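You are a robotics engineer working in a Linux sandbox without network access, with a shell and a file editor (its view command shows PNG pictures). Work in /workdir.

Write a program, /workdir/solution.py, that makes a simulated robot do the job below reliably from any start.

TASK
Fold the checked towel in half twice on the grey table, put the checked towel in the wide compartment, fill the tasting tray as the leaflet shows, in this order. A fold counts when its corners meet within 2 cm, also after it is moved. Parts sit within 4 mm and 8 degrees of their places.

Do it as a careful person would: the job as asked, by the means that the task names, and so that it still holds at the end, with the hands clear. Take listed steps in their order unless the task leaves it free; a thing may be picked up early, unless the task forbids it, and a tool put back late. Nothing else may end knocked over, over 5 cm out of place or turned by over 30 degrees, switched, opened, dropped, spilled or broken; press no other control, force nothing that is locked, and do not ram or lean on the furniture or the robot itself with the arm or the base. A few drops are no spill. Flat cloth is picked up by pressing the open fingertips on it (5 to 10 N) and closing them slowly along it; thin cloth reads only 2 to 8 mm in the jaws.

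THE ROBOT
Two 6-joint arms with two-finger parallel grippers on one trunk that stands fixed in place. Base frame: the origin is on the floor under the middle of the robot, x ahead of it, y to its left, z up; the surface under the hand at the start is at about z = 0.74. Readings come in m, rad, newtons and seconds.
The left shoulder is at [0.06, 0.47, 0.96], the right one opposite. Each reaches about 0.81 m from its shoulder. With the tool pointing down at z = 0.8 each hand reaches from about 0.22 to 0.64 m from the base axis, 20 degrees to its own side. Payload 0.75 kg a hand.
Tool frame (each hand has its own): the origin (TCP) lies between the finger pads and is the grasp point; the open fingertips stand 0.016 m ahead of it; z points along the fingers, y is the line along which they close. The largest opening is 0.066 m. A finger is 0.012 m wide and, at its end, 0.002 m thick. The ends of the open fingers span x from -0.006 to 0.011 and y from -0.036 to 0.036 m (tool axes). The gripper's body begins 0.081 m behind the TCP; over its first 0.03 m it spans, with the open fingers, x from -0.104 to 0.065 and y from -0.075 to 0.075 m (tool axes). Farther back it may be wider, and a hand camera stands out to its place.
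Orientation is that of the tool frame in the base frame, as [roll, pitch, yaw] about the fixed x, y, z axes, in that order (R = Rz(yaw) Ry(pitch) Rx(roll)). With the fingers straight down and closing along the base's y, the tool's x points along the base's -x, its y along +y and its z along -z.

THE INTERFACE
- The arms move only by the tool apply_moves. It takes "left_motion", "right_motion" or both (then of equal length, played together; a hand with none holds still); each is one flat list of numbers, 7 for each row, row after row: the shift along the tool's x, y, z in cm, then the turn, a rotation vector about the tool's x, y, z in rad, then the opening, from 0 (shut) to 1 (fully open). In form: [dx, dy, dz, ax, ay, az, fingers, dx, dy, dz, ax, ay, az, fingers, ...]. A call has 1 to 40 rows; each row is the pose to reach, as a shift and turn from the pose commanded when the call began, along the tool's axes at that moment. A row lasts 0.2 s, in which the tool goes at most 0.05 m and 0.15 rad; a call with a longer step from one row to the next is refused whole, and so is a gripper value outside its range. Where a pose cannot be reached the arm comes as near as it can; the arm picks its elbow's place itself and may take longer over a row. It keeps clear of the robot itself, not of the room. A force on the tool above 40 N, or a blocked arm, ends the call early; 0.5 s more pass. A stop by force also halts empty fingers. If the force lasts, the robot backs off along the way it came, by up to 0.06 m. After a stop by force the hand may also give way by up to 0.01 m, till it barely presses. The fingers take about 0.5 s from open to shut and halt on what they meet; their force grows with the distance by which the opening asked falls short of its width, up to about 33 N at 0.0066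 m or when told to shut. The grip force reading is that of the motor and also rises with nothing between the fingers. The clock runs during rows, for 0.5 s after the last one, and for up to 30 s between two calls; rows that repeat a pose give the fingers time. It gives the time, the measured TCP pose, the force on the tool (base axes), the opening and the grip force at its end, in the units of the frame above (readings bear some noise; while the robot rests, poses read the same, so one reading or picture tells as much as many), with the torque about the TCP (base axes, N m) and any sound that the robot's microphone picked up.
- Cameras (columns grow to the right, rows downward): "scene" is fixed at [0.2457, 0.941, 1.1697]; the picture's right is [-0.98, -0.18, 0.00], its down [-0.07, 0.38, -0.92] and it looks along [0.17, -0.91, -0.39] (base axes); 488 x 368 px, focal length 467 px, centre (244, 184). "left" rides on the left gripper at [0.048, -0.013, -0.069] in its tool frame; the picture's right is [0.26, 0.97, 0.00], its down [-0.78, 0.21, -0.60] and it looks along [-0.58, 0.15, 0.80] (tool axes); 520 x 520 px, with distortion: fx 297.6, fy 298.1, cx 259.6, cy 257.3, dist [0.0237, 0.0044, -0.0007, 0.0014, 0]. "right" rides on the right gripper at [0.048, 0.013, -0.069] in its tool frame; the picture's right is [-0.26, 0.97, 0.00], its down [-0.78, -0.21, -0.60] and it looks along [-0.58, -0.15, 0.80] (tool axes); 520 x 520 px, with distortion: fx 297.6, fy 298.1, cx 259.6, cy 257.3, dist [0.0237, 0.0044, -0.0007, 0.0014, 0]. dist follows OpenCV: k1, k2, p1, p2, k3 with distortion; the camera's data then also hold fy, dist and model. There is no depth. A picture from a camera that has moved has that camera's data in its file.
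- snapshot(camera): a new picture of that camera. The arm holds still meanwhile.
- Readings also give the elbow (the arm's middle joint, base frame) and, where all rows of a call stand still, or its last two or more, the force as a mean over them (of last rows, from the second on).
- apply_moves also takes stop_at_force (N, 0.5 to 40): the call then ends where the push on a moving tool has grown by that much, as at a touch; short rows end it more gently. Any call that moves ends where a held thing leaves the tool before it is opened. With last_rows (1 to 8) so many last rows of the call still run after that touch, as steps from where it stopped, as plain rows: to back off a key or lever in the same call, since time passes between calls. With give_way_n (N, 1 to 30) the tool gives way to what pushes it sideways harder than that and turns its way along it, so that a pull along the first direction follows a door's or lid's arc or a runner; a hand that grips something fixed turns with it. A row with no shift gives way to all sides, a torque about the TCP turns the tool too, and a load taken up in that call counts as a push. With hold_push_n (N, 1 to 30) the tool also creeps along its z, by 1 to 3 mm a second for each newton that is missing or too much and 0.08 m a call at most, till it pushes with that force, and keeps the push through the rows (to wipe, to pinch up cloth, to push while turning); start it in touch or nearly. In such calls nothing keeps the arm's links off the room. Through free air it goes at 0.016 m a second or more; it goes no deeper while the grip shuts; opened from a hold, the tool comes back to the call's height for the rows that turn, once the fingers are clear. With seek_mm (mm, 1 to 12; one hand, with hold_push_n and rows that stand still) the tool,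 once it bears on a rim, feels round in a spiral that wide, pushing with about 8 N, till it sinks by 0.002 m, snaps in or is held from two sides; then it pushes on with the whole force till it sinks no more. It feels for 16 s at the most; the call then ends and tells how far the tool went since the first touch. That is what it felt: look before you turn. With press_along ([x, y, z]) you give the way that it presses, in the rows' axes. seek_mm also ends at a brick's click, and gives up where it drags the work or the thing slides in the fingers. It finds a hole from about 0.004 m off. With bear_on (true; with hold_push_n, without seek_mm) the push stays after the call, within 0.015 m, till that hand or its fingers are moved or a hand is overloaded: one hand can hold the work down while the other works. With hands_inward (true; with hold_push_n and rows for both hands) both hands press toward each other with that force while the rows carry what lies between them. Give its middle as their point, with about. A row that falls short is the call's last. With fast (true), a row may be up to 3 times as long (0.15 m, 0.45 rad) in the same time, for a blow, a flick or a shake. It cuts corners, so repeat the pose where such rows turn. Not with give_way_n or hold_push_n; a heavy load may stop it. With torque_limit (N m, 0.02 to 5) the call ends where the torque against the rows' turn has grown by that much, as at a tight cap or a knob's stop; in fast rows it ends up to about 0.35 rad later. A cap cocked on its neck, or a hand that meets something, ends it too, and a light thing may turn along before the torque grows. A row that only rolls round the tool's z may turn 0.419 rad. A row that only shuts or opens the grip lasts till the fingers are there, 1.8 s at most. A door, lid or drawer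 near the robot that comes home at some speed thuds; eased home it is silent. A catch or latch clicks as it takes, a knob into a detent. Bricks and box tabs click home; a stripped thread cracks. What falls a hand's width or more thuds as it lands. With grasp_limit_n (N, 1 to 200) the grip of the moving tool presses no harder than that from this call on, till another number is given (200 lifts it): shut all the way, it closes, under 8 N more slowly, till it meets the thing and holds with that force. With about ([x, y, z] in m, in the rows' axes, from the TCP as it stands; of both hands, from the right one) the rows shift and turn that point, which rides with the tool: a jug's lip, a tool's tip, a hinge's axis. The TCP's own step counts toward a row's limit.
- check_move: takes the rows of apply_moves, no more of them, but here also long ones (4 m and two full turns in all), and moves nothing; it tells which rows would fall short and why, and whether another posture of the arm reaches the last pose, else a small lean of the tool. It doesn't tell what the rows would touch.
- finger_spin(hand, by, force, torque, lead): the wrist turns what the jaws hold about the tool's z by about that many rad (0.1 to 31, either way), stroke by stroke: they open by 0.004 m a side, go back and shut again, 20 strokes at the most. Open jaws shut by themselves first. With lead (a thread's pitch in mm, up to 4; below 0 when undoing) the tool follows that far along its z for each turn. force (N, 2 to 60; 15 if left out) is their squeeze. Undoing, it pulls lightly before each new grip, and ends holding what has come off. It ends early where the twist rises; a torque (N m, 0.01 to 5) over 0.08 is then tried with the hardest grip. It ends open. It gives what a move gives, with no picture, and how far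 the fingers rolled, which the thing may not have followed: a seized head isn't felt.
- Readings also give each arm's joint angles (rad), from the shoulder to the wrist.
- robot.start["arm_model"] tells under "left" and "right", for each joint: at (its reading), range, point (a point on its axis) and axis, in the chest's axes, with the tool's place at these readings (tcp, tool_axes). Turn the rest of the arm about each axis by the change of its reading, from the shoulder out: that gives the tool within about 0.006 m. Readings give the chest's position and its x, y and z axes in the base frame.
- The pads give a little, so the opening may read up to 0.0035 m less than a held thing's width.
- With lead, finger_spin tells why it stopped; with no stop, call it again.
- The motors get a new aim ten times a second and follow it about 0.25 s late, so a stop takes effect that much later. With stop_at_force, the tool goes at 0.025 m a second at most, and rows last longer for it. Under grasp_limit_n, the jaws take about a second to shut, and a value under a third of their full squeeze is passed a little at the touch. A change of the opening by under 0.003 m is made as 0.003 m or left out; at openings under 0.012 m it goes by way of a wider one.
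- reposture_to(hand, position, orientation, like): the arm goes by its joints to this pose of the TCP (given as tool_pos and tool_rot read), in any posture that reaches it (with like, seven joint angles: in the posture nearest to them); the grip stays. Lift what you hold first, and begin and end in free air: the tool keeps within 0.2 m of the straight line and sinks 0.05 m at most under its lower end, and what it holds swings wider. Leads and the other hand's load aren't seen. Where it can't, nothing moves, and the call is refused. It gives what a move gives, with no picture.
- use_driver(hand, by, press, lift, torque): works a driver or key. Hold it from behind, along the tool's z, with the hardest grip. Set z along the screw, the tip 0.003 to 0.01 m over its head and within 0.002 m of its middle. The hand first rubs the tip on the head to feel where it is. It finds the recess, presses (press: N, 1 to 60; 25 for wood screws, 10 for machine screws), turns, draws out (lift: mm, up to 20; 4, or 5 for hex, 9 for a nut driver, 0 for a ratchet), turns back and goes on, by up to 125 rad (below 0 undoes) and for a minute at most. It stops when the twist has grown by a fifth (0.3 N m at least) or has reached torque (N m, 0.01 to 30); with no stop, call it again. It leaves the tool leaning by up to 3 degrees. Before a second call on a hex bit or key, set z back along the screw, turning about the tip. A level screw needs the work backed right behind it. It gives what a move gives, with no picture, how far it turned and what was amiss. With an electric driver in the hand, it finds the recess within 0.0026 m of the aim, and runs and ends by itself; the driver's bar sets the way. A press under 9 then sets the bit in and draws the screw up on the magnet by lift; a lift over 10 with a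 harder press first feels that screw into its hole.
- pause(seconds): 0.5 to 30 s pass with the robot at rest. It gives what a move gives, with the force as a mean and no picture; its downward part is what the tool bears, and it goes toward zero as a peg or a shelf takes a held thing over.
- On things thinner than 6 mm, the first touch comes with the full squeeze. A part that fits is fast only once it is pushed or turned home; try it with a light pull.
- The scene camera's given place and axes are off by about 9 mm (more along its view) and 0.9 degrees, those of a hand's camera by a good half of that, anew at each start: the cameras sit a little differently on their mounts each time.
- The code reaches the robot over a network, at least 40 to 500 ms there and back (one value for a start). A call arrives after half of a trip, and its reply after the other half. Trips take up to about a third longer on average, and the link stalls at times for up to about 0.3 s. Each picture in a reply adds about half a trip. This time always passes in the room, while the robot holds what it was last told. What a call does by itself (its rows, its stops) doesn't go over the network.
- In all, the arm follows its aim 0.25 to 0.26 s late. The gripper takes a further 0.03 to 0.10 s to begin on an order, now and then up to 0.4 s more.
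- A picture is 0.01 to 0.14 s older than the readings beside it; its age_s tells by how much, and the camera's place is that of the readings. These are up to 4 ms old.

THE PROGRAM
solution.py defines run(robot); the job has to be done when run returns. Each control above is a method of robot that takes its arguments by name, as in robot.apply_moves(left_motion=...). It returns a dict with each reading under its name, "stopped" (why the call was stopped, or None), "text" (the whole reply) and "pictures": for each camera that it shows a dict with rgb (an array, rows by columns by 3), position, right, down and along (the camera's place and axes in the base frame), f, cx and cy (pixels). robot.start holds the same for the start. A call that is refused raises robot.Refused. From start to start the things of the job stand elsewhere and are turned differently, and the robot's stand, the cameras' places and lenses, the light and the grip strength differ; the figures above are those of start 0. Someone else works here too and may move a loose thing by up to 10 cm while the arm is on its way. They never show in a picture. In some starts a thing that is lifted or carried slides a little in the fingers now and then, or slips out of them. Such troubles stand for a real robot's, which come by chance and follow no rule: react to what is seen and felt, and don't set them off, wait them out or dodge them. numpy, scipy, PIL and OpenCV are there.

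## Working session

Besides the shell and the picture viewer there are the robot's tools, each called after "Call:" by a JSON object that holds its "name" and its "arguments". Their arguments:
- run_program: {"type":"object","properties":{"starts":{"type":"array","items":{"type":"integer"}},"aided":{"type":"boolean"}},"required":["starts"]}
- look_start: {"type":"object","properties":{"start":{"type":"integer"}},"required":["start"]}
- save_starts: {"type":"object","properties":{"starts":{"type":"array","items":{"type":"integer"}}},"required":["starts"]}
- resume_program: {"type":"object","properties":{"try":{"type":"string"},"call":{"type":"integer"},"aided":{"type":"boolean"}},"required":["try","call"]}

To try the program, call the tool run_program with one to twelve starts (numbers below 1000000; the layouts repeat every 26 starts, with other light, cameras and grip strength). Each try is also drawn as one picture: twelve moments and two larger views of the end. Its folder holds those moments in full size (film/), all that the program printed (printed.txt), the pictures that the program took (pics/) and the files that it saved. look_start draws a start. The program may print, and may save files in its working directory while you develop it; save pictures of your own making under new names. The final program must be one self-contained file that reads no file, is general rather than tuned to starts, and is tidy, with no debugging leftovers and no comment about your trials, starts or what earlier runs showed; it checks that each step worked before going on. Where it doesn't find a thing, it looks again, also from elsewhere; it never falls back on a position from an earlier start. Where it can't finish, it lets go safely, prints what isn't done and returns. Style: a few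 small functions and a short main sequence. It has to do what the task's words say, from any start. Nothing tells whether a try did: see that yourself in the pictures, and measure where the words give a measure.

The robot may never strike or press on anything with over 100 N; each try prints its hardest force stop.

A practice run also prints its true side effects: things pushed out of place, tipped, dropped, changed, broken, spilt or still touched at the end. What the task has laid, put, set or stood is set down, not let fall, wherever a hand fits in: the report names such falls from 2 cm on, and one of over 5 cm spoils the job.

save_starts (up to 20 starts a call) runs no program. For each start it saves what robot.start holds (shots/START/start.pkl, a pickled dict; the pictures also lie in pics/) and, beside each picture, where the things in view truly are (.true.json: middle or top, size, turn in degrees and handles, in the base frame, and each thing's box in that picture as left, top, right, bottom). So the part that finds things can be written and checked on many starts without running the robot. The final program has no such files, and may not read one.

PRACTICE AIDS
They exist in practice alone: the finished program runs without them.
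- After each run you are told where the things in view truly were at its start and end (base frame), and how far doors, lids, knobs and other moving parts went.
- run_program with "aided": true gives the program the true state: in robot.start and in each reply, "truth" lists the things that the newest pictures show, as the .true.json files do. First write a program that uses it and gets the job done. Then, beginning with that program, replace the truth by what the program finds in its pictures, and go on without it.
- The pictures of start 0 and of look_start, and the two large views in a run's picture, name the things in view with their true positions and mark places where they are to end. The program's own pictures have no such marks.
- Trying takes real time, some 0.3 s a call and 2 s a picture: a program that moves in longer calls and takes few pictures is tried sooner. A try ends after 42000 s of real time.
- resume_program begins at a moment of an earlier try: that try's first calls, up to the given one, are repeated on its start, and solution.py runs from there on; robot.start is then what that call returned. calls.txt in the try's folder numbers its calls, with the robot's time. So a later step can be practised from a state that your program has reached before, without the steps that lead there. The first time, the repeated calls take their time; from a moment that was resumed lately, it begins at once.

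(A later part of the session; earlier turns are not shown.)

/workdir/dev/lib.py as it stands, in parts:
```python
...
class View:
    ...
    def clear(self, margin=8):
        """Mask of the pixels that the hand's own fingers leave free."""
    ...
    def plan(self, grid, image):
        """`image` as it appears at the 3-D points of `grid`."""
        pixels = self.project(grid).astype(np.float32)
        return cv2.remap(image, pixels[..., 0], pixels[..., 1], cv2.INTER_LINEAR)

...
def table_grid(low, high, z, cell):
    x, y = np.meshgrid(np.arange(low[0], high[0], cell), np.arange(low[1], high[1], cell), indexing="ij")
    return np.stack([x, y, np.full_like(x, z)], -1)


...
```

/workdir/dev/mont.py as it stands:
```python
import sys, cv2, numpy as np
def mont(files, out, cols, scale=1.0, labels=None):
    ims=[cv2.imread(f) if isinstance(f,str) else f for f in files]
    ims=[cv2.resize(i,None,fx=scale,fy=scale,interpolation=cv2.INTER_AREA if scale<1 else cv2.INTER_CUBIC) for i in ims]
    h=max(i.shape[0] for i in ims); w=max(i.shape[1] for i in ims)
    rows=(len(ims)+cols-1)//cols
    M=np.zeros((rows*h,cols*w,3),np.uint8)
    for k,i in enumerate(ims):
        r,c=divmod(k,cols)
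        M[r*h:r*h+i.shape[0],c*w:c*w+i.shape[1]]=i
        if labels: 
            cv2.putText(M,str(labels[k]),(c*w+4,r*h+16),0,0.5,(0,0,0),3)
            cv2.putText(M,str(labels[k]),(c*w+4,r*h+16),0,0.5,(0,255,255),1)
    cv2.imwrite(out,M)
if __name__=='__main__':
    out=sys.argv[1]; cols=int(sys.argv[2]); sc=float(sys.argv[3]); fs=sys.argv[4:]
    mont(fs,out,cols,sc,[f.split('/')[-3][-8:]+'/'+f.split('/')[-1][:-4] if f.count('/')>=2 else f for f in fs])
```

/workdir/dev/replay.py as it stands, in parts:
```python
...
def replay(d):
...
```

```bash
cd /workdir/dev; cat parts/cloth5.py; cat parts/exp13.py 2>/dev/null || cat exp13.py
```

```text
def xyz(c, z): return np.array([c.real, c.imag, z])
def corners(robot): return np.array(robot.thing('checked towel')['own_corners'])
def tw(robot, tag):
    t = robot.thing('checked towel'); c = corners(robot)
    note(tag, robot.last['time'], 'top', t['top_z'], 'open', t['lies_open'], 'gaps', [int(1000*norm(c[i]-c[j])) for i, j in ((0,1),(2,3),(0,3),(1,2),(0,2),(1,3))], '|', (c*1000).astype(int).tolist()); keep(tag, c)
def shot(robot, tag): robot.snapshot(camera='scene'); tw(robot, tag)
N = 14
def top_path(spot, tilt, heading, opening, z=.001, roll=0):
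    toe = TIP + [0.0048*(tilt > 10), 0, 0]
    return [pose(turn(np.radians([0, roll, 0]))@aim(tilt, heading), xyz(spot, TABLE+z), toe)]*(N+1), np.linspace(opening, 0, N+1)
def edge_path(edge, out, tilt, heading, overlap, high=.004, opening=1.0, last=15.0, floor=0):
    """outer finger on the table, inner finger standing `high` above it, `overlap` inside the edge"""
    out3 = xyz(out, 0); toe = TIP + [0.0048*(tilt > 10), 0, 0]
    ws = np.linspace(opening, 0, N+1)*JAWS; path = []
    for w in ws:
        roll = np.arcsin(min(high/max(w, 1e-6), np.sin(np.radians(last))))
        rot = turn(roll*np.cross(UP, out3)) @ aim(tilt, heading)
        path.append(pose(rot, xyz(edge + out*(w*np.cos(roll) - overlap), TABLE+floor+.0005), toe + [0, np.sign(rot[:, 1] @ out3)*w/2, 0]))
    return path, ws/JAWS
def braced(a, g):
    tip = place(g, TIP); return pose(turn(.016*np.cross(UP, unit(at(tip - a.points[1], 0))))@g[:3, :3], tip, TIP)
def pinch(robot, plans, force=7, shut=0):
    first = {a: braced(a, p[0][0]) for a, p in plans.items()}
    down = [round(float(v), 3) for v in -list(first.values())[0][2, :3]]
    move({a: shifted(g, .022*UP) for a, g in first.items()}, {a: p[1][0] for a, p in plans.items()}, within=.002)
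    move(first, step=.005, free=False)
    rub({a: [p[1][0]]*6 for a, p in plans.items()}, hold_push_n=force, press_along=down)
    mm = lambda v: np.round(v*1000).astype(int).tolist()
    txt = [(mm(a.tip - place(first[a], TIP)), round(a.force[2]), round(float(np.degrees(angle_of(p[0][0][:3,:3].T@a.tool[:3,:3])[0])), 1)) for a, p in plans.items()]
    r = rub({a: np.maximum(np.r_[p[1][1:], 0, 0], shut) for a, p in plans.items()}, {a: [braced(a, g) for g in p[0][1:]] for a, p in plans.items()})
    if r['stopped']:
        note(' stop', r['stopped'][:50], [a.width for a in plans])
        rub({a: np.r_[np.linspace(a.width/JAWS, 0, 4)[1:], 0, 0, 0] for a in plans})
    note(' pinch', txt, '->', [(a.width, mm(a.tip - place(p[0][-1], TIP)), round(a.force[2])) for a, p in plans.items()])
    return {a: p[0][-1] for a, p in plans.items()}
def leaned(lean): return turn(np.radians(np.cross(UP, xyz(complex(lean), 0))))
def carry(goals, mid, ways, step=.012, give=-1):
    """ways: place, height, yaw, lean (complex degrees: the way the hand's body goes)"""
    paths = {a: [a.goal] for a in goals}
    for xy, z, yaw, *lean in ways:
        for more in range(0, 45, 4):
            frame = pose(leaned(sum(lean)+more*give)@turn(np.radians(yaw)*UP), xyz(xy, TABLE+z), xyz(mid, TABLE))
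            if all(a.reaches(frame@g) for a, g in goals.items()): break
        count = max(rows_needed(paths[a][-1], frame@g, step) for a, g in goals.items())
        for a, g in goals.items(): paths[a] += between(paths[a][-1], frame@g, count)
    r = play({a: p[1:]+p[-1:] for a, p in paths.items()})
    if r['stopped'] or min(a.width for a in goals) < .001: note('  carry', z, r['stopped'], [a.width for a in goals])
def letgo(arms, opening=.35):
    rub({a: np.linspace(0, opening, 4)[1:] for a in arms})
    move({a: shifted(a.goal, .05*UP) for a in arms}, step=.015)
def gaze(target, far, tilt, heading):
    rot = aim(tilt, heading); d = rot @ np.array([-np.sin(.3), 0, np.cos(.3)])
    return pose(rot, target - far*d, [.048, 0, -.069])
LAND = {'A': [(.175,.165,0), (.155,.135,0), (.09,.07,0), (.012,.010,0)],
        'B': [(.225,.165,0), (.195,.12,0), (.11,.05,0), (.012,.010,0)],
        'C': [(.175,.165,0), (.155,.135,0), (.09,.07,-15), (.015,.012,-33)],
        'D': [(.225,.165,0), (.195,.12,0), (.11,.05,-15), (.015,.012,-33)]}
def fold1(robot, arms, land, bias=(0, .004), opening=.8, inset=.028, force=7):
    L, R = arms
    sheet = survey_towel(arms); keep('calib', {a.name: (a.offsets, a.remount) for a in arms})
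    gauge = np.mean(sheet(np.array([0,.3,.3+.4j,.4j])) - flat(corners(robot))); keep('gauge', gauge); note('gauge', np.round(gauge, 4))
    tray = flat(np.array(robot.thing('tasting tray')['centre'])) + gauge
    x0 = tray.real-.135
    spots = {a: sheet(.15+bias[a is R]+.2j+a.side*(.2-inset)*1j) for a in arms}; mid = (spots[L]+spots[R])/2
    yaw = np.degrees(np.angle((spots[L]-spots[R])/1j))
    plans = {a: top_path(spots[a], 0, yaw-90*a.side, opening) for a in arms}
    move({a: a.nearest(shifted(p[0][0], .10*UP)) for a, p in plans.items()}, {L: 1, R: 1}); L.look(); R.look()
    goals = pinch(robot, plans, force)
    carry(goals, mid, [(mid, .02, 0)])
    empty = [a for a in arms if a.width < .001]
    if empty:
        note('RETRY', [a.name for a in empty])
        carry(goals, mid, [(mid, .003, 0)]); letgo(arms, .8); shot(robot, 'retry')
        c = flat(corners(robot)) + gauge; along = (c[2]+c[3]-c[0]-c[1]); along /= abs(along)
        spots = {R: (c[0]+c[1])/2 + bias[1] + (inset+.007)*along, L: (c[2]+c[3])/2 - (inset-.007)*along}; mid = (spots[L]+spots[R])/2
        plans = {a: top_path(spots[a], 0, yaw-90*a.side, opening) for a in arms}
        goals = pinch(robot, plans, 9)
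    y = max(0, tray.imag+.148+.243)*1j
    carry(goals, mid, [(mid, .05, 0)] + [(x0+dx+y, z, -yaw, lean) for dx, z, lean in LAND[land]])
    letgo(arms); shot(robot, 'fold1')
    return gauge, x0, y, tray
#  bias, opening, flip (overlap, high, opening, inset, lean, wipe), transfer (overlap, high, opening, lift, along)
B = (0, .006)
VARS = {0:(B,.8,(.036,.004,.8,.055,0,0),(.030,.008,.8,.08,.095)), 1:(B,.87,(.036,.004,.8,.055,25,0),(.040,.008,.85,.08,.095)),
        2:(B,.8,(.043,.004,.85,.055,25,1),(.030,.008,.8,.065,.095)), 4:(B,.87,(.030,.004,.7,.055,25,0),(.022,.008,.7,.08,.095)),
        7:(B,.8,(.036,.0055,.8,.070,25,1),(.030,.010,.8,.08,.075)), 8:(B,.87,(.050,.004,.95,.055,0,1),(.040,.010,.85,.065,.095)),
        10:(B,.8,(.043,.0055,.85,.040,25,0),(.030,.006,.8,.10,.095)), 11:(B,.87,(.030,.0055,.7,.055,0,0),(.022,.008,.7,.065,.095)),
        12:(B,.8,(.036,.003,.8,.040,25,1),(.030,.008,.8,.08,.075)), 16:(B,.87,(.043,.004,.85,.070,0,0),(.050,.008,1,.08,.095)),
        3:(B,.8,(.036,.004,.8,.055,15,1),(.030,.008,.8,.08,.095)), 9:(B,.87,(.024,.004,.65,.055,15,0),(.040,.008,.85,.08,.095))}
def edge_pinch(robot, R, edge, out, tilt, heading, overlap, high, opening, least, last=15):
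    for more in (0, .002):
        plan = edge_path(edge, out, tilt, heading, overlap, high+more, opening, last)
        goals = pinch(robot, {R: plan}, 7)
        if R.width >= least or more: break
        rub({R: np.linspace(0, opening, N+1)[1:]}, {R: [R.goal@np.linalg.inv(plan[0][-1])@g for g in plan[0][-2::-1]]})
        move({R: shifted(R.goal, .025*UP)}, step=.015); shot(robot, 'again')
    return goals
def flip(robot, arms, gauge, tray, overlap, high, opening, inset, lean, wipe):
    L, R = arms
    c = flat(corners(robot)) + gauge; out = -1j
    end = (c[0]+c[1])/2 - inset + .002j; yE = tray.imag+.148+.24
    tilt = next(t for t in range(0, 42, 3) if t > 38 or R.reaches(pose(leaned(lean*.7j)@aim(t, 0), np.array([end.real+.01, yE-.01, .76]), TIP)))
    move({R: shifted(edge_path(end, out, tilt, 0, overlap)[0][0], .05*UP), L: L.nearest(gaze(xyz(end+.33j, .745), .26, 10, -60))}, {L: 1, R: 1}); R.look()
    goals = edge_pinch(robot, R, end, out, tilt, 0, overlap, high, opening, .0026)
    goals = {R: shifted(goals[R], at(R.tip - place(goals[R], TIP), 0))}
    mid = flat(place(goals[R], TIP)); x = mid.real; inset = (c[0]+c[1]).real/2 - x
    carry(goals, mid, [(mid+.01j, .06, 0), (mid-.02j, .19, 0), (x+(yE-.354+overlap)*1j, .19, 0), (x+(yE-.20)*1j, .17, 0, 15j)], step=.02)
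    move({L: L.nearest(gaze(xyz(end.real+(yE-.03)*1j, .745), .28, 25, -75))}); L.look(); shot(robot, 'top')
    c = flat(corners(robot)) + gauge; left = (c[2]+c[3])/2 - inset + .006; note('left end', np.round(left, 3), round(yE, 3), 'tilt', tilt)
    move({L: shifted(L.goal, np.array([0, .11 if lean else .06, .02]))})
    lean = (15+lean)*1j; goal = left-(overlap-.008)*1j
    carry(goals, mid, [(goal-.095j, .105, 0, (15j+lean)/2), (goal-.025j, .04, 0, lean), (goal, .014, 0, lean)], give=-1j); L.look(); shot(robot, 'down')
    note(' at', np.round(1000*(flat(R.tip)-goal)))
    rub({R: [.2, .4, .6, .6]})
    if wipe: play({R: R.line(R.nearest(pose(aim(tilt+8, 0), R.tip+[0, .035, .008], TIP)), step=.01)})
    move({R: shifted(R.goal, np.array([0, -.003, .04]))}, step=.015)
    move({R: R.nearest(pose(aim(-5, 0), xyz(left-.12j-.03, .89)))}, {R: 1}); L.look(); R.look(); shot(robot, 'fold2')
    move({L: L.nearest(gaze(xyz(tray+.15j+.04, .78), .56, 48, -80))})
def transfer(robot, arms, gauge, tray, overlap, high, opening, lift, along):
    L, R = arms
    k = flat(corners(robot))[2:].mean() + gauge; home = tray-.041j
    centre = k-.075-.095j; to = tray.real + (tray.imag+.148+.125)*1j
    tilt = next(t for t in range(0, 40, 3) if t > 36 or R.reaches(pose(aim(t, 0), xyz(centre+.02j, .78), TIP)) and R.reaches(pose(aim(t, 90), xyz(to+.01j, .78), TIP)))
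    g = pose(aim(tilt, 0), xyz(centre, TABLE+.007), TIP); move({R: shifted(g, .04*UP)}); move({R: g}, step=.006, free=False)
    rub({R: [1]*5}, hold_push_n=5, press_along=[round(float(v), 3) for v in -g[2, :3]])
    via = [pose(aim(tilt, 90*t), xyz(centre+(to-centre)*t+.02j*np.sin(np.pi*t), TABLE+.007), TIP) for t in np.linspace(0, 1, 21)[1:]]
    rub({R: [1]*20}, {R: via}); move({R: shifted(R.tool, .06*UP)}, step=.015); R.look(); shot(robot, 'twisted')
    k = flat(corners(robot))[2:].mean() + gauge; edge = k+along-.147j
    move({R: shifted(edge_path(edge, -1j, 0, 0, overlap, high, opening)[0][0], .06*UP)}); R.look()
    goals = edge_pinch(robot, R, edge, -1j, 0, 0, overlap, high, opening, .0026, 22); mid = flat(place(goals[R], TIP))
    end = flat(np.array(robot.thing('wide compartment')['top'])) + gauge + along - .095 - (.082-overlap)*1j
    carry(goals, mid, [(mid, lift, 0), (end+.05j, lift, 0)], step=.015); L.look(); shot(robot, 'over')
    carry(goals, mid, [(end, .03, 0), (end, .02, 0)], step=.015)
    letgo([R], .45); move({R: pose(aim(-15, 0), xyz(home-.08, .93))}, {R: 1}); R.look(); shot(robot, 'end')
def run(robot):
    sid = start_id(robot); robot = Logged(robot)
    arms = L, R = Arm(robot, 'left'), Arm(robot, 'right')
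    v = VARS[sid]; note(sid, v)
    try:
        gauge, x0, y, tray = fold1(robot, arms, 'B', v[0], v[1])
        move({a: a.nearest(pose(aim(-10, -45*a.side), xyz(x0+.03+y+a.side*.17j, .90))) for a in arms}, {L: 1, R: 1}); L.look(); R.look()
        if max(abs(np.diff(flat(corners(robot))))[[0, 2]]) > .04: return
        flip(robot, arms, gauge, tray, *v[2])
        c = flat(corners(robot))
        if abs(c-c.mean()).max() < .04: transfer(robot, arms, gauge, tray, *v[3])
    except (Failed, robot.Refused) as e:
        import traceback; note(traceback.format_exc()[-700:])
    finally:
        dump()
```

```bash
cd /workdir/dev; cat parts/p2_view.py parts/p3_towel.py parts/p4_survey.py parts/devlog.py; cat rep.sh build.sh show.py replay.py
```

```text
# ---------------------------------------------------------------- pictures

def camera_pose(picture):
    axes = np.array([picture["right"], picture["down"], picture["along"]], float).T
    return pose(turn(angle_of(axes)), np.array(picture["position"], float))


class View:
    """A picture of a hand's camera, with the true pose of the camera and the tool."""

    def __init__(self, picture, arm):
        self.rgb, self.arm = picture["rgb"], arm
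        self.lens = np.array([[picture["f"], 0, picture["cx"]], [0, picture["fy"], picture["cy"]], [0, 0, 1.0]])
        self.distortion = np.array(picture["dist"], float)
        self.joints, self.reading, self.width = arm.joints, arm.reading, arm.width
        self.stated = camera_pose(picture)
        self.logs = cv2.GaussianBlur(np.log(self.rgb.astype(np.float32) + 25), (0, 0), 0.8)
        self.update()

    def update(self, offsets=None):
        """Work out the true poses from the arm's calibration."""
        arm = self.arm
        self.tool = arm.correction(self.joints, arm.offsets if offsets is None else offsets) @ self.reading
        self.camera = self.tool @ arm.mount @ arm.remount

    def project(self, points, camera=None):
        camera = self.camera if camera is None else camera
        local = (np.asarray(points, float) - camera[:3, 3]) @ camera[:3, :3]
        x, y = (np.clip(local[..., k] / np.maximum(local[..., 2], 1e-3), -3, 3) for k in (0, 1))
        k1, k2, p1, p2, _ = self.distortion
        r2 = x * x + y * y
        radial = 1 + k1 * r2 + k2 * r2 * r2
        bent = np.stack([x * radial + 2 * p1 * x * y + p2 * (r2 + 2 * x * x),
                         y * radial + p1 * (r2 + 2 * y * y) + 2 * p2 * x * y], -1)
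        return bent * np.diag(self.lens)[:2] + self.lens[:2, 2]

    def rays(self, pixels):
        flat = cv2.undistortPoints(np.asarray(pixels, float).reshape(-1, 1, 2), self.lens, self.distortion)
        return np.c_[flat[:, 0], np.ones(len(flat))] @ self.camera[:3, :3].T

    def ground(self, pixels, z):
        """Where these pixels lie if they are at height z."""
        rays, eye = self.rays(pixels), self.camera[:3, 3]
        return eye + rays * ((z - eye[2]) / np.minimum(rays[:, 2], -1e-3))[:, None]

    def clear(self, margin=8):
        """Mask of the pixels that the hand's own fingers leave free."""
        mask = np.zeros(self.rgb.shape[:2], np.uint8)
        for side in (-1, 1):
            shape = FINGER_HULL * [1, side, 1] + [0, side * self.width / 2, 0]
            shape = (shape[:, None] + (shape[None] - shape[:, None]) * np.linspace(0, 1, 5)[:, None, None, None])
            outline = self.project(place(self.tool, shape.reshape(-1, 3)))
            cv2.fillConvexPoly(mask, cv2.convexHull(outline.astype(np.int32)), 1)
        mask[[0, -1]] = mask[:, [0, -1]] = 1
        return cv2.dilate(mask, cv2.getStructuringElement(cv2.MORPH_ELLIPSE, (2 * margin + 1,) * 2)) == 0

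    def plan(self, grid, image):
        """`image` as it appears at the 3-D points of `grid`."""
        pixels = self.project(grid).astype(np.float32)
        return cv2.remap(image, pixels[..., 0], pixels[..., 1], cv2.INTER_LINEAR)

    def edges(self, pixels, normals, span):
        """For each pixel, how far along its normal the strongest edge nearby lies, and its strength."""
        along = np.arange(-span - 1, span + 1.01, 0.5)
        across = normals[:, ::-1] * [-1, 1]
        profile = 0
        for aside in (-1.5, 0, 1.5):
            spots = (pixels[:, None] + across[:, None] * aside + normals[:, None] * along[:, None]).astype(np.float32)
            profile += cv2.remap(self.logs, spots[..., 0], spots[..., 1], cv2.INTER_LINEAR,
                                 borderMode=cv2.BORDER_REPLICATE) / 3
        slope = norm(profile[:, 2:] - profile[:, :-2])
        before, here, after, along = slope[:, :-2], slope[:, 1:-1], slope[:, 2:], along[2:-2]
        score = np.where((here >= before) & (here >= after), here, 0) * np.exp(-0.8 * (along / span) ** 2)
        best = np.arange(len(pixels)), score.argmax(1)
        a, b, c = before[best], here[best], after[best]
        return along[best[1]] + np.clip(0.25 * (a - c) / np.minimum(a - 2 * b + c, -1e-6), -0.25, 0.25), score[best]

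    def outline(self, points, tangents):
        """Pixels and picture normals of points on 3-D edges."""
        pixels = self.project(points)
        return pixels, unit(self.project(points + 1e-4 * tangents) - pixels)[:, ::-1] * [1, -1]

    def fit(self, shape, start, spread, spans, mask=None):
        """Move the numbers of `shape` (giving edge points and tangents) until it lies on the picture's edges.

        `spread` tells how far each number may be off. Gives the numbers and the share of points that fit.
        """
        start, spread = np.array(start, float), np.array(spread, float)
        numbers, share = start.copy(), 0.0
        for span in spans:
            pixels, normals = self.outline(*shape(numbers))
            seen = inside(np.ones(self.rgb.shape[:2], bool) if mask is None else mask, pixels)
            if seen.sum() < 12:
                return numbers, 0.0
            pixels, normals = pixels[seen], normals[seen]
            gaps, strength = self.edges(pixels, normals, span)
            slopes = np.stack([((self.project(shape(numbers + 1e-3 * step)[0][seen]) - pixels) * normals).sum(1)
                               for step in np.diag(spread)], 1) * 1e3
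            change, noise = np.zeros(len(start)), 0.25 * span
            for _ in range(5):
                weights = (strength > 0.02) / (noise ** 2 + (gaps - slopes @ change) ** 2) / 4
                change = np.linalg.solve(slopes.T @ (slopes * weights[:, None]) + np.eye(len(start)),
                                         slopes.T @ (gaps * weights) - (numbers - start) / spread)
            numbers = numbers + change * spread
            share = np.mean((abs(gaps - slopes @ change) < 0.9) & (strength > 0.02))
        return numbers, share


def inside(mask, pixels):
    """Which pixels lie on the mask."""
    cols, rows = np.moveaxis(np.round(pixels).astype(int), -1, 0)
    within = (cols >= 0) & (rows >= 0) & (cols < mask.shape[1]) & (rows < mask.shape[0])
    return within & mask[rows * within, cols * within]


def segment(start, end, count):
    start, end = np.array(start, float), np.array(end, float)
    return start + (end - start) * ((np.arange(count) + 0.5) / count)[:, None], np.tile(unit(end - start), (count, 1))


def joined(edges):
    return tuple(np.vstack(part) for part in zip(*edges))


def moved(frame, edges):
    return place(frame, edges[0]), edges[1] @ frame[:3, :3].T


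def table_grid(low, high, z, cell):
    x, y = np.meshgrid(np.arange(low[0], high[0], cell), np.arange(low[1], high[1], cell), indexing="ij")
    return np.stack([x, y, np.full_like(x, z)], -1)


# ---------------------------------------------------------------- calibration

FINGER_HULL = np.array([[0.0084, 0, 0.016], [-0.0013, 0, 0.016], [0.0084, 0.0025, 0.016], [-0.0213, 0.0052, -0.04],
                        [0.0156, 0.0176, -0.02], [0.021, 0.031, -0.04], [0.021, 0.0052, -0.04],
                        [-0.026, 0.006, -0.06], [0.021, 0.031, -0.06]])
CLOTH = TABLE + 0.002     # height of the flat towel's face
CHECK = 0.05              # spacing of its dark squares


def finger_edges(width):
    """The outline of both fingertips in the tool frame."""
    edges = []
    for side in (-1, 1):
        corner = lambda x, y, z: (x, side * (width / 2 - 0.0002 + y), z)
        edges += [segment(corner(0.0074, 0, 0.0159), corner(-0.0003, 0, 0.0159), 10),
                  segment(corner(-0.00125, 0, 0.0159), corner(-0.0213, 0.0054, -0.04), 20),
                  segment(corner(0.0084, 0.0023, 0.0159), corner(0.0156, 0.0176, -0.02), 20)]
    return joined(edges)


def calibrate_mount(views):
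    """Find how the camera sits on its hand from where the open fingers appear in its pictures."""
    view, arm = views[0], views[0].arm
    own = view.logs
    view.logs = np.mean([v.logs for v in views], 0)
    edges = moved(np.linalg.inv(arm.mount), finger_edges(view.width))
    shape = lambda six: moved(view.camera @ np.linalg.inv(nudge(six)), edges)
    steps = np.arange(-0.016, 0.0161, 0.001)
    shifts = np.stack(np.meshgrid(steps[6:-6], steps[6:-6], steps), -1).reshape(-1, 3)
    pixels, normals = view.project(edges[0] - shifts[:, None], np.eye(4)), view.outline(*shape(np.zeros(6)))[1]
    grey = cv2.GaussianBlur(view.logs.max(2), (0, 0), 1.5)
    sides = [cv2.remap(grey, *np.moveaxis(pixels + way * normals, -1, 0).astype(np.float32), cv2.INTER_LINEAR,
                       borderMode=cv2.BORDER_REPLICATE) for way in (-4, 4)]
    start = np.r_[0, 0, 0, shifts[np.minimum(abs(sides[0] - sides[1]), 0.6).mean(1).argmax()]]
    six, share = view.fit(shape, start, [0.006] * 3 + [0.005] * 3, (8, 6, 4, 3, 3))
    view.logs = own
    if share < 0.6:
        raise Failed(f"the {arm.name} camera does not show its fingers")
    arm.remount = nudge(six)
    for v in views:
        v.update()


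def dark_squares(view, z=CLOTH):
    """Pixels of the towel's dark blue squares, taken to lie at height z."""
    foot, cell = view.camera[:2, 3], 0.001
    reach = min(0.42, 1.7 * (view.camera[2, 3] - z))
    grid = table_grid(foot - reach, foot + reach, z, cell)
    logs, seen = view.plan(grid, view.logs), view.plan(grid, view.clear().astype(np.float32)) > 0.99
    seen &= (grid - view.camera[:3, 3]) @ view.camera[:3, 2] > 0.03
    blob = lambda image: cv2.GaussianBlur(image, (0, 0), 3.0)
    ring = lambda image: cv2.GaussianBlur(image, (0, 0), 9.0)
    red, blue = logs[..., 0].copy(), logs[..., 2] - logs[..., 0]
    score, tint = ring(red) - blob(red), blob(blue) - ring(blue)
    peaks = (score == ndimage.maximum_filter(score, 21)) & (score > 0.12) & (tint > 0.05)
    peaks &= ndimage.minimum_filter(seen, 27, mode="constant")
    sharp, spots = cv2.GaussianBlur(blue - red, (0, 0), 1.0), []
    for i, j in np.argwhere(peaks):
        patch = sharp[i - 11:i + 12, j - 11:j + 12]
        top, rim = np.median(patch[8:15, 8:15]), np.percentile(np.r_[patch[[0, -1]].ravel(), patch[:, [0, -1]].ravel()], 85)
        weight = np.clip((patch - rim) / max(top - rim, 1e-3) * 4 - 1.5, 0, 1)
        if 110 < weight.sum() < 290:
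            spots.append(grid[i, j] + np.r_[(np.array(ndimage.center_of_mass(weight)) - 11) * cell, 0])
    return view.project(np.reshape(spots, (-1, 3)))


def number_squares(spots):
    """Row and column of each of these squares in their largest patch (nan for strays); all as complex numbers."""
    gaps = spots[None] - spots[:, None]
    near = abs(abs(gaps) - CHECK) < 0.013
    gaps = gaps * np.exp(-1j * np.angle(np.sum(gaps[near] ** 4)) / 4) / CHECK
    steps = np.round(gaps)
    linked = near & (abs(gaps - steps) < 0.25)
    numbers = np.full(len(spots), np.nan, complex)
    if linked.any():
        queue = [linked.sum(1).argmax()]
        numbers[queue[0]] = 0
        for known in queue:
            for other in np.flatnonzero(linked[known] & np.isnan(numbers)):
                numbers[other] = numbers[known] + steps[known, other]
                queue.append(other)
    return numbers


def means(values, groups):
    return (np.bincount(groups, values.real) + 1j * np.bincount(groups, values.imag)) / np.bincount(groups)


def calibrate_joints(arms, views):
    """Find the joints' offsets that make all pictures agree on the flat towel's squares.

    Gives the squares' rows and columns, their places, and how often each was seen.
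    """
    sightings = []
    for view in views:
        pixels = dark_squares(view)
        numbers = number_squares(flat(view.ground(pixels, CLOTH))) if len(pixels) > 5 else np.array([np.nan])
        if np.isfinite(numbers).sum() > 5:
            sightings.append((view, pixels[np.isfinite(numbers)], numbers[np.isfinite(numbers)]))
    if any(sum(view.arm is arm for view, _, _ in sightings) < 4 for arm in arms):
        raise Failed("the towel is not to be seen")
    mounts = [arm.remount for arm in arms]
    which = np.concatenate([np.full(len(pixels), k) for k, (_, pixels, _) in enumerate(sightings)])
    numbers = np.concatenate([numbers for _, _, numbers in sightings])

    def spots(guess):
        for arm, mount, nine in zip(arms, mounts, guess.reshape(-1, 9)):
            tips = place(np.linalg.inv(arm.mount @ mount), TIP)
            arm.offsets = nine[:6] * np.radians([1, 1, 1, 2, 2, 2])
            arm.remount = mount @ pose(turn(0.005 * nine[6:]), tips, tips)
        for view in views:
            view.update()
        return np.concatenate([flat(view.ground(pixels, CLOTH)) for view, pixels, _ in sightings])

    def off_grid(places, numbers, groups):
        """How far squares lie off a regular grid that each group may shift; and that grid's step."""
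        places, numbers = places - means(places, groups)[groups], numbers - means(numbers, groups)[groups]
        step = CHECK * np.exp(1j * np.angle(np.vdot(numbers, places)))
        return places - step * numbers, step

    guess, _ = best_fit(lambda guess: off_grid(spots(guess), numbers, which)[0].view(float) / 0.005, 9 * len(arms), 3)
    places = spots(guess)
    places /= off_grid(places, numbers, which)[1]
    origin = np.angle(np.exp(2j * np.pi * places.view(float).reshape(-1, 2)).sum(0)).view(complex) / (2 * np.pi)
    keys, square = np.unique(np.round(places - origin), return_inverse=True)
    noise = np.concatenate([0.0002 + 0.001 * norm(view.ground(pixels, CLOTH) - view.camera[:3, 3])
                            for view, pixels, _ in sightings])

    def residuals(guess):
        places = spots(guess)
        middles = means(places, square)
        return np.r_[(places - middles[square]) / noise,
                     off_grid(middles, keys, np.zeros(len(keys), int))[0] / 0.005].view(float)

    guess, left = best_fit(residuals, 9 * len(arms), 7)
    if np.percentile(abs(left), 90) > 3:
        raise Failed("the pictures of the towel do not agree")
    return keys, means(spots(guess), square), np.bincount(square)


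# ---------------------------------------------------------------- the towel

TOWEL = 0.30 + 0.40j      # its length away from the robot and across; places on it are complex numbers as well


def stripes_at(views, sheet, spots, across):
    """How much darker the towel is on these spots of its stripes than `across` from them."""
    contrasts = []
    for view in views:
        clear = view.clear()
        trios = [view.project(np.c_[p.real, p.imag, np.full(len(p), CLOTH)])
                 for p in (sheet(spots + way * across) for way in (0, -1, 1))]
        seen = np.all([inside(clear, pixels) for pixels in trios], 0)
        on, one, other = (view.logs[tuple(np.round(pixels[seen]).astype(int).T[::-1])][:, 0] for pixels in trios)
        contrasts += list(np.minimum(one, other) - on)
    return np.median(contrasts) if contrasts else 0.0


def smooth_map(sources, targets, reach=0.07):
    """A smooth function through the plane that takes the sources to the targets."""
    def mapping(spots):
        out = []
        for spot in np.ravel(spots):
            gaps = sources - spot
            weights = 1 / (1 + (abs(gaps) / reach) ** 3)
            basis = np.c_[np.ones(len(gaps)), gaps.real, gaps.imag] * weights[:, None]
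            out.append(np.linalg.lstsq(basis, targets * weights, rcond=None)[0][0])
        return np.reshape(out, np.shape(spots))
    return mapping


def map_towel(views, keys, places, counts):
    """A function from places on the flat towel (0 is its near right corner) to places on the table."""
    size = np.round(TOWEL / CHECK)
    within = lambda first: ((keys - first).real >= 0) & ((keys - first).real < size.real) & \
                           ((keys - first).imag >= 0) & ((keys - first).imag < size.imag)
    first = max((a + 1j * b for a in set(keys.real) for b in set(keys.imag)), key=lambda f: counts[within(f)].sum())
    good = within(first)
    if len(set(keys[good].real)) < size.real or len(set(keys[good].imag)) < size.imag:
        raise Failed("only a part of the towel is to be seen")
    spots = (keys[good] - first) * CHECK
    sheet, margin = smooth_map(spots, places[good]), 0
    for along, across, length, count in ((1, 1j, TOWEL.real, size.imag), (1j, 1, TOWEL.imag, size.real)):
        row = across * CHECK * np.arange(1, count - 1)
        before, after = (stripes_at(views, sheet, row + along * beyond, across * CHECK / 2)
                         for beyond in (-CHECK / 2, length - CHECK / 2))
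        margin += along * (0.007 if after > before else CHECK - 0.007)
    return smooth_map(spots + margin, places[good])


def survey_towel(arms):
    """Look at the towel from several sides with both hands, calibrate the arms on it, and map it."""
    def look_from(tilt, heading, ahead, aside, z):
        spot = lambda arm: at([centre.real + ahead, centre.imag + arm.side * aside], z)
        move({arm: arm.nearest(pose(aim(tilt, -arm.side * heading), spot(arm))) for arm in arms})
        return [arm.look() for arm in arms]

    centre = 0.45 + 0j
    views = look_from(-15, 0, -0.12, 0.14, 1.0)
    spots = np.concatenate([flat(view.ground(dark_squares(view), CLOTH)) for view in views])
    if len(spots) > 10:
        centre = np.clip(np.median(spots.real), 0.36, 0.54) + 1j * np.clip(np.median(spots.imag), -0.05, 0.05)
    for station in ((-10, -25, -0.10, 0.12, 0.91), (25, 30, -0.08, 0.13, 0.90), (-10, 95, 0.03, 0.22, 0.94),
                    (20, 75, -0.04, 0.36, 0.95), (-20, 30, -0.06, 0.15, 0.93)):
        views += look_from(*station)
    for arm in arms:
        calibrate_mount([view for view in views if view.arm is arm])
    sheet = map_towel(views, *calibrate_joints(arms, views))
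    for arm in arms:
        arm.goal = arm.tool
    return sheet


# ---- DEV ONLY
import pickle, time
LOG = []
class Logged:
    def __init__(s, robot):
        s.r = robot; s.start = robot.start; s.Refused = robot.Refused; s.last = robot.start; s.truth = robot.start.get('truth'); s.n = 0
        LOG.append(('start', robot.start))
    def __getattr__(s, name):
        def call(**kw):
            s.n += 1
            r = getattr(s.r, name)(**kw)
            if r.get('truth'): s.truth = r['truth'] + [t for t in s.truth or [] if t['name'] not in [u['name'] for u in r['truth']]]
            if 'time' in r: s.last = r
            LOG.append((name, kw, r, s.n))
            return r
        return call
    def thing(s, name):
        for t in s.truth or []:
            if t['name'] == name: return t
OUT = open('out.txt', 'w')
def note(*a):
    with np.printoptions(precision=4, suppress=True, linewidth=200): print(*a, file=OUT, flush=True)
def keep(tag, obj): LOG.append(('keep', tag, obj))
def dump(): pickle.dump(LOG, open('log.pkl', 'wb'))
#!/bin/bash
cd /workdir/runs; r=$1; shift
for s in "$@"; do grep -v -e '^gauge' -e 'File ' -e '\^\^' -e '^laid' ${r}_start$s/out.txt | sed 's/np.complex128//g; s/np.float64//g; s/array//g; s/, 7[45][0-9]\]/]/g; s/ top / /; s/open [0-9.]* gaps//; s/, /,/g' | cut -c1-170; echo; done
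#!/bin/bash
# usage: build.sh exp.py  -> dev build ; parts p*.py in order
cd /workdir/dev/parts; cat $(ls p[0-9]*.py | LC_ALL=C sort) devlog.py ids.py "$@" > /workdir/solution.py; python3 -m py_compile /workdir/solution.py
cat $(ls p[0-9]*.py | LC_ALL=C sort) > /workdir/dev/lib.py
"""show.py DIR cols scale [x0 y0 x1 y1] names... : montage with hand pictures turned upright."""
import sys,cv2,glob,os
from mont import mont
d,cols,sc=sys.argv[1],int(sys.argv[2]),float(sys.argv[3]); a=sys.argv[4:]; box=None
if a and ',' in a[0]: box=[int(v) for v in a[0].split(',')]; a=a[1:]
fs=[]
for p in a:
    dd=d
    if '/' in p: dd,p=p.split('/')
    fs+=sorted(glob.glob(f'/workdir/runs/{dd}/pics/{p}*.png'))
ims=[]
for f in fs:
    i=cv2.imread(f)
    if 'scene' not in f: i=i[::-1,::-1]
    if box: i=i[box[1]:box[3],box[0]:box[2]]
    ims.append(i.copy())
mont(ims,'/workdir/dev/m.png',cols,sc,[f.split('/')[-3][9:]+'/'+os.path.basename(f)[:-4] for f in fs])
import pickle, numpy as np, lib
from lib import *
class Rb: pass
def load(d): return pickle.load(open(f'/workdir/runs/{d}/log.pkl','rb'))
def replay(d):
    log=load(d); r=Rb(); r.start=log[0][1]
    arms={n:Arm(r,n) for n in('left','right')}; views=[]
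    for e in log[1:]:
        if e[0]=='keep':
            if e[1]=='calib':
                for n,(o,m) in e[2].items(): arms[n].offsets,arms[n].remount=o,m
                for v in views: v.update()
        elif e[0]=='snapshot':
            n=e[1]['camera']
            if n in arms:
                v=View(e[2]['pictures'][n],arms[n]); v.truth={t['name']:t for t in e[2].get('truth',[])}; v.n=e[3]; views.append(v)
        elif 'time' in e[2]:
            for a in arms.values(): a.read(e[2])
    return log,arms,views
def kept(log,tag): return [e[2] for e in log if e[0]=='keep' and e[1]==tag]
```

```bash
cd /workdir/dev; ls ../runs | tail -14; ls ../runs/016_start8 ../runs/016_start8/pics; cat ../runs/016_start8/out.txt
```

```text
015_start8
015_start9
016_start0
016_start1
016_start10
016_start11
016_start12
016_start16
016_start2
016_start3
016_start4
016_start7
016_start8
016_start9
../runs/016_start8:
calls.txt
film
film.png
log.pkl
out.txt
pics
printed.txt
solution.py

../runs/016_start8/pics:
000_left.json
000_left.png
000_right.json
000_right.png
000_scene.json
000_scene.png
002_left.json
002_left.png
003_right.json
003_right.png
006_left.json
006_left.png
007_right.json
007_right.png
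009_left.json
009_left.png
010_right.json
010_right.png
013_left.json
013_left.png
014_right.json
014_right.png
016_left.json
016_left.png
017_right.json
017_right.png
019_left.json
019_left.png
021_right.json
021_right.png
024_left.json
024_left.png
025_right.json
025_right.png
041_scene.json
041_scene.png
043_left.json
043_left.png
044_right.json
044_right.png
046_right.json
046_right.png
056_left.json
056_left.png
057_scene.json
057_scene.png
061_left.json
061_left.png
062_scene.json
062_scene.png
068_left.json
068_left.png
069_right.json
069_right.png
070_scene.json
070_scene.png
079_right.json
079_right.png
080_scene.json
080_scene.png
082_right.json
082_right.png
091_left.json
091_left.png
092_scene.json
092_scene.png
098_right.json
098_right.png
099_scene.json
099_scene.png
8 ((0, 0.006), 0.87, (0.05, 0.004, 0.95, 0.055, 0, 1), (0.04, 0.01, 0.85, 0.065, 0.095))
gauge (0.0017+0.0013j)
 stop stopped in row 11 (right hand): the held thing lef [0.0108, 0.0119]
 pinch [([1, 0, 2], 10, 0.5), ([1, 1, 1], 11, -0.1)] -> [(0.0022, [3, -2, 2], 1), (0.0022, [1, 4, 4], 3)]
fold1 52.8 top 0.757 open 0.52 gaps [6, 12, 402, 401, 407, 396] | [[405, -174, 741], [402, -168, 743], [403, 233, 742], [414, 228, 741]]
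 pinch [([2, 2, 0], 9, 0.4)] -> [(0.0062, [9, 1, 3], 10)]
top 73.0 top 0.919 open 0.31 gaps [11, 12, 261, 259, 263, 256] | [[408, -176, 915], [405, -166, 919], [413, 24, 743], [424, 18, 741]]
left end (0.38+0.022j) 0.034 tilt 0
down 79.2 top 0.761 open 0.29 gaps [4, 12, 41, 45, 49, 38] | [[433, -13, 761], [429, -11, 760], [412, 27, 742], [423, 22, 741]]
 at (3-1j)
fold2 85.9 top 0.759 open 0.29 gaps [8, 12, 34, 40, 43, 31] | [[436, -9, 749], [433, -8, 741], [412, 27, 742], [423, 22, 741]]
twisted 99.0 top 0.758 open 0.3 gaps [8, 13, 32, 39, 42, 30] | [[340, 18, 749], [340, 15, 741], [306, -6, 742], [311, 6, 741]]
 pinch [([0, 1, 0], 10, 0.8)] -> [(0.0051, [7, -2, 4], 11)]
over 118.5 top 0.816 open 0.25 gaps [6, 25, 25, 36, 37, 25] | [[326, -278, 775], [328, -280, 769], [300, -303, 764], [303, -278, 764]]
end 125.4 top 0.771 open 0.27 gaps [8, 28, 23, 36, 37, 24] | [[331, -313, 759], [333, -315, 751], [302, -335, 750], [310, -308, 749]]
```

```bash
cd /workdir/dev; python3 show.py 016_start8 3 1.0 056 057 061 062 068 069; ls ../runs/015_start11/pics | grep png | tail -22 | tr '\n' ' '; cat ../runs/015_start11/out.txt | cut -c1-200
```

```text
020_right.png 023_left.png 024_right.png 038_scene.png 040_left.png 041_right.png 058_scene.png 068_left.png 069_scene.png 073_left.png 074_scene.png 079_left.png 080_right.png 081_scene.png 090_right.png 091_scene.png 093_right.png 102_left.png 103_scene.png 105_scene.png 109_right.png 110_scene.png 11 ((-0.001, 0.006), (0.05, 0.004, 1, 0.055, 25), ('twist', 0.03, 0.008, 0.8, 0.09))
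gauge (0.0002+0.0012j)
 pinch [([1, -1, 2], 11), ([3, 2, 2], 9)] -> [(0.0022, [2, -2, 2], 10), (0.0022, [2, 6, 2], 9)]
fold1 55.7 top 0.756 open 0.53 gaps [11, 7, 402, 403, 409, 396] | [[412, -198, 741], [421, -192, 743], [421, 211, 742], [419, 204, 741]]
tilt 21
 stop stopped in row 7 (right hand): the force on the to [0.0339]
 pinch [([4, 5, 22], 2)] -> [(0.0019, [3, -27, 6], 4)]
again 79.8 top 0.756 open 0.52 gaps [7, 6, 383, 395, 389, 389] | [[403, -190, 741], [408, -196, 742], [424, 199, 742], [421, 193, 741]]
 pinch [([0, 0, 2], 4)] -> [(0.0045, [4, -2, 6], 10)]
top 96.6 top 0.945 open 0.27 gaps [13, 5, 227, 243, 231, 239] | [[395, -202, 892], [399, -209, 903], [426, -29, 742], [423, -34, 741]]
left end (0.37-0.03j) 0.009
down 103.1 top 0.796 open 0.27 gaps [10, 5, 66, 72, 71, 66] | [[404, -92, 747], [407, -92, 757], [426, -24, 742], [423, -29, 741]]
fold2 109.5 top 0.768 open 0.27 gaps [19, 6, 23, 15, 24, 17] | [[405, -24, 755], [414, -14, 741], [426, -24, 743], [423, -29, 741]]
twisted 124.4 top 0.768 open 0.28 gaps [19, 6, 23, 17, 24, 19] | [[309, -21, 753], [298, -11, 741], [310, 1, 743], [315, -2, 741]]
 pinch [([1, -1, 2], 10)] -> [(0.0067, [4, -5, 5], 13)]
over 144.5 top 0.85 open 0.22 gaps [9, 5, 27, 25, 23, 30] | [[312, -294, 766], [304, -292, 762], [321, -273, 763], [325, -270, 761]]
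laid 147.1 top 0.789 open 0.25 gaps [13, 7, 28, 26, 21, 34] | [[310, -332, 760], [304, -327, 749], [321, -315, 766], [327, -312, 770]]
end 152.8 top 0.781 open 0.27 gaps [8, 7, 29, 26, 22, 34] | [[310, -330, 754], [304, -327, 749], [321, -315, 766], [327, -312, 770]]
```

View /workdir/dev/m.png

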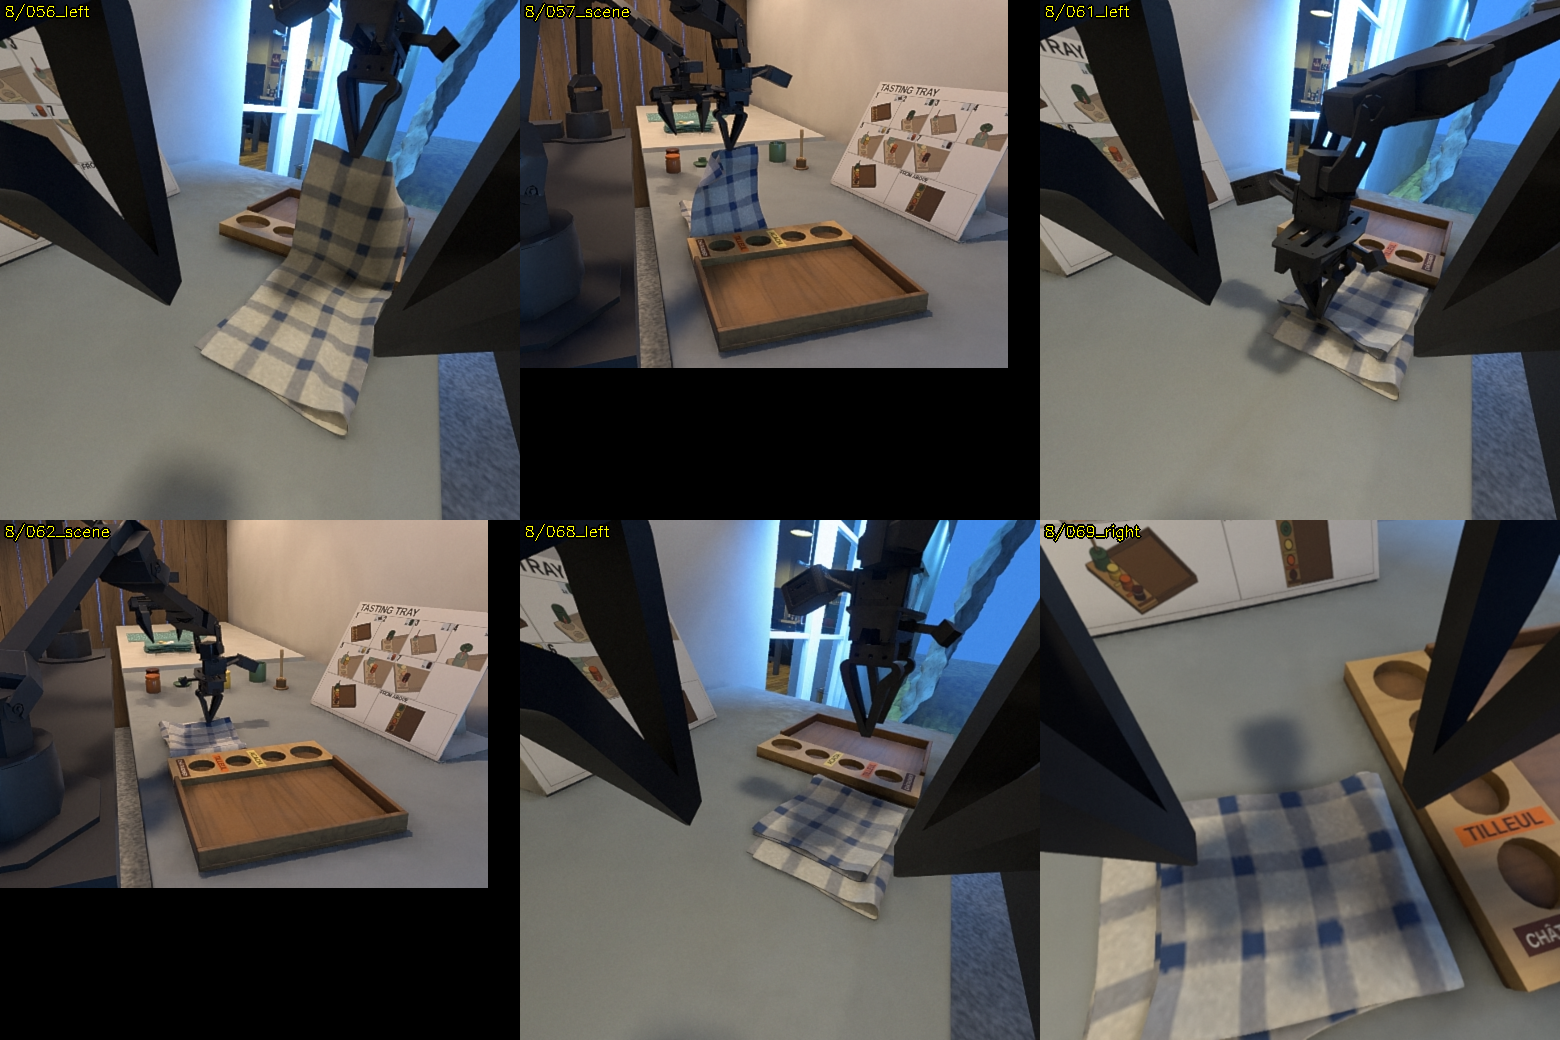

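```bash
cd /workdir/dev; cat > lat0.py <<'EOF'
import sys
from replay import *
from mont import mont
def feats(view, low, high, z, cell=.002):
    grid = table_grid(low, high, z, cell)
    logs, seen = view.plan(grid, view.logs), view.plan(grid, view.clear().astype(np.float32)) > .99
    seen &= (grid - view.camera[:3, 3]) @ view.camera[:3, 2] > 0.03
    rgb = view.plan(grid, view.rgb)
    return grid, logs, seen, rgb
d=sys.argv[1]
log,arms,views=replay(d)
ims=[]
for v in views[14:]:
    grid,logs,seen,rgb=feats(v,(.2,-.5),(.62,.3),.748)
    w=seen.astype(np.float32)
    blur=lambda im,s: cv2.GaussianBlur(im*w,(0,0),s)/np.maximum(cv2.GaussianBlur(w,(0,0),s),1e-3)
    r=logs[...,0]; t=logs[...,2]-logs[...,0]
    fr=(blur(r,9)-blur(r,1))*w; ft=(blur(t,1)-blur(t,9))*w
    g=lambda f,k: cv2.cvtColor(np.clip(128+k*f,0,255).astype(np.uint8),cv2.COLOR_GRAY2BGR)
    im=np.hstack([(rgb[...,::-1]*seen[...,None])[::-1,::-1],g(fr,400)[::-1,::-1],g(ft,800)[::-1,::-1]]).copy()
    cv2.putText(im,f'{v.n} {v.arm.name}',(3,14),0,.5,(0,255,255)); ims.append(im)
cv2.imwrite('m.png',np.vstack(ims[:9]))
EOF
python3 lat0.py 016_start8
```

```text
(no output)
```

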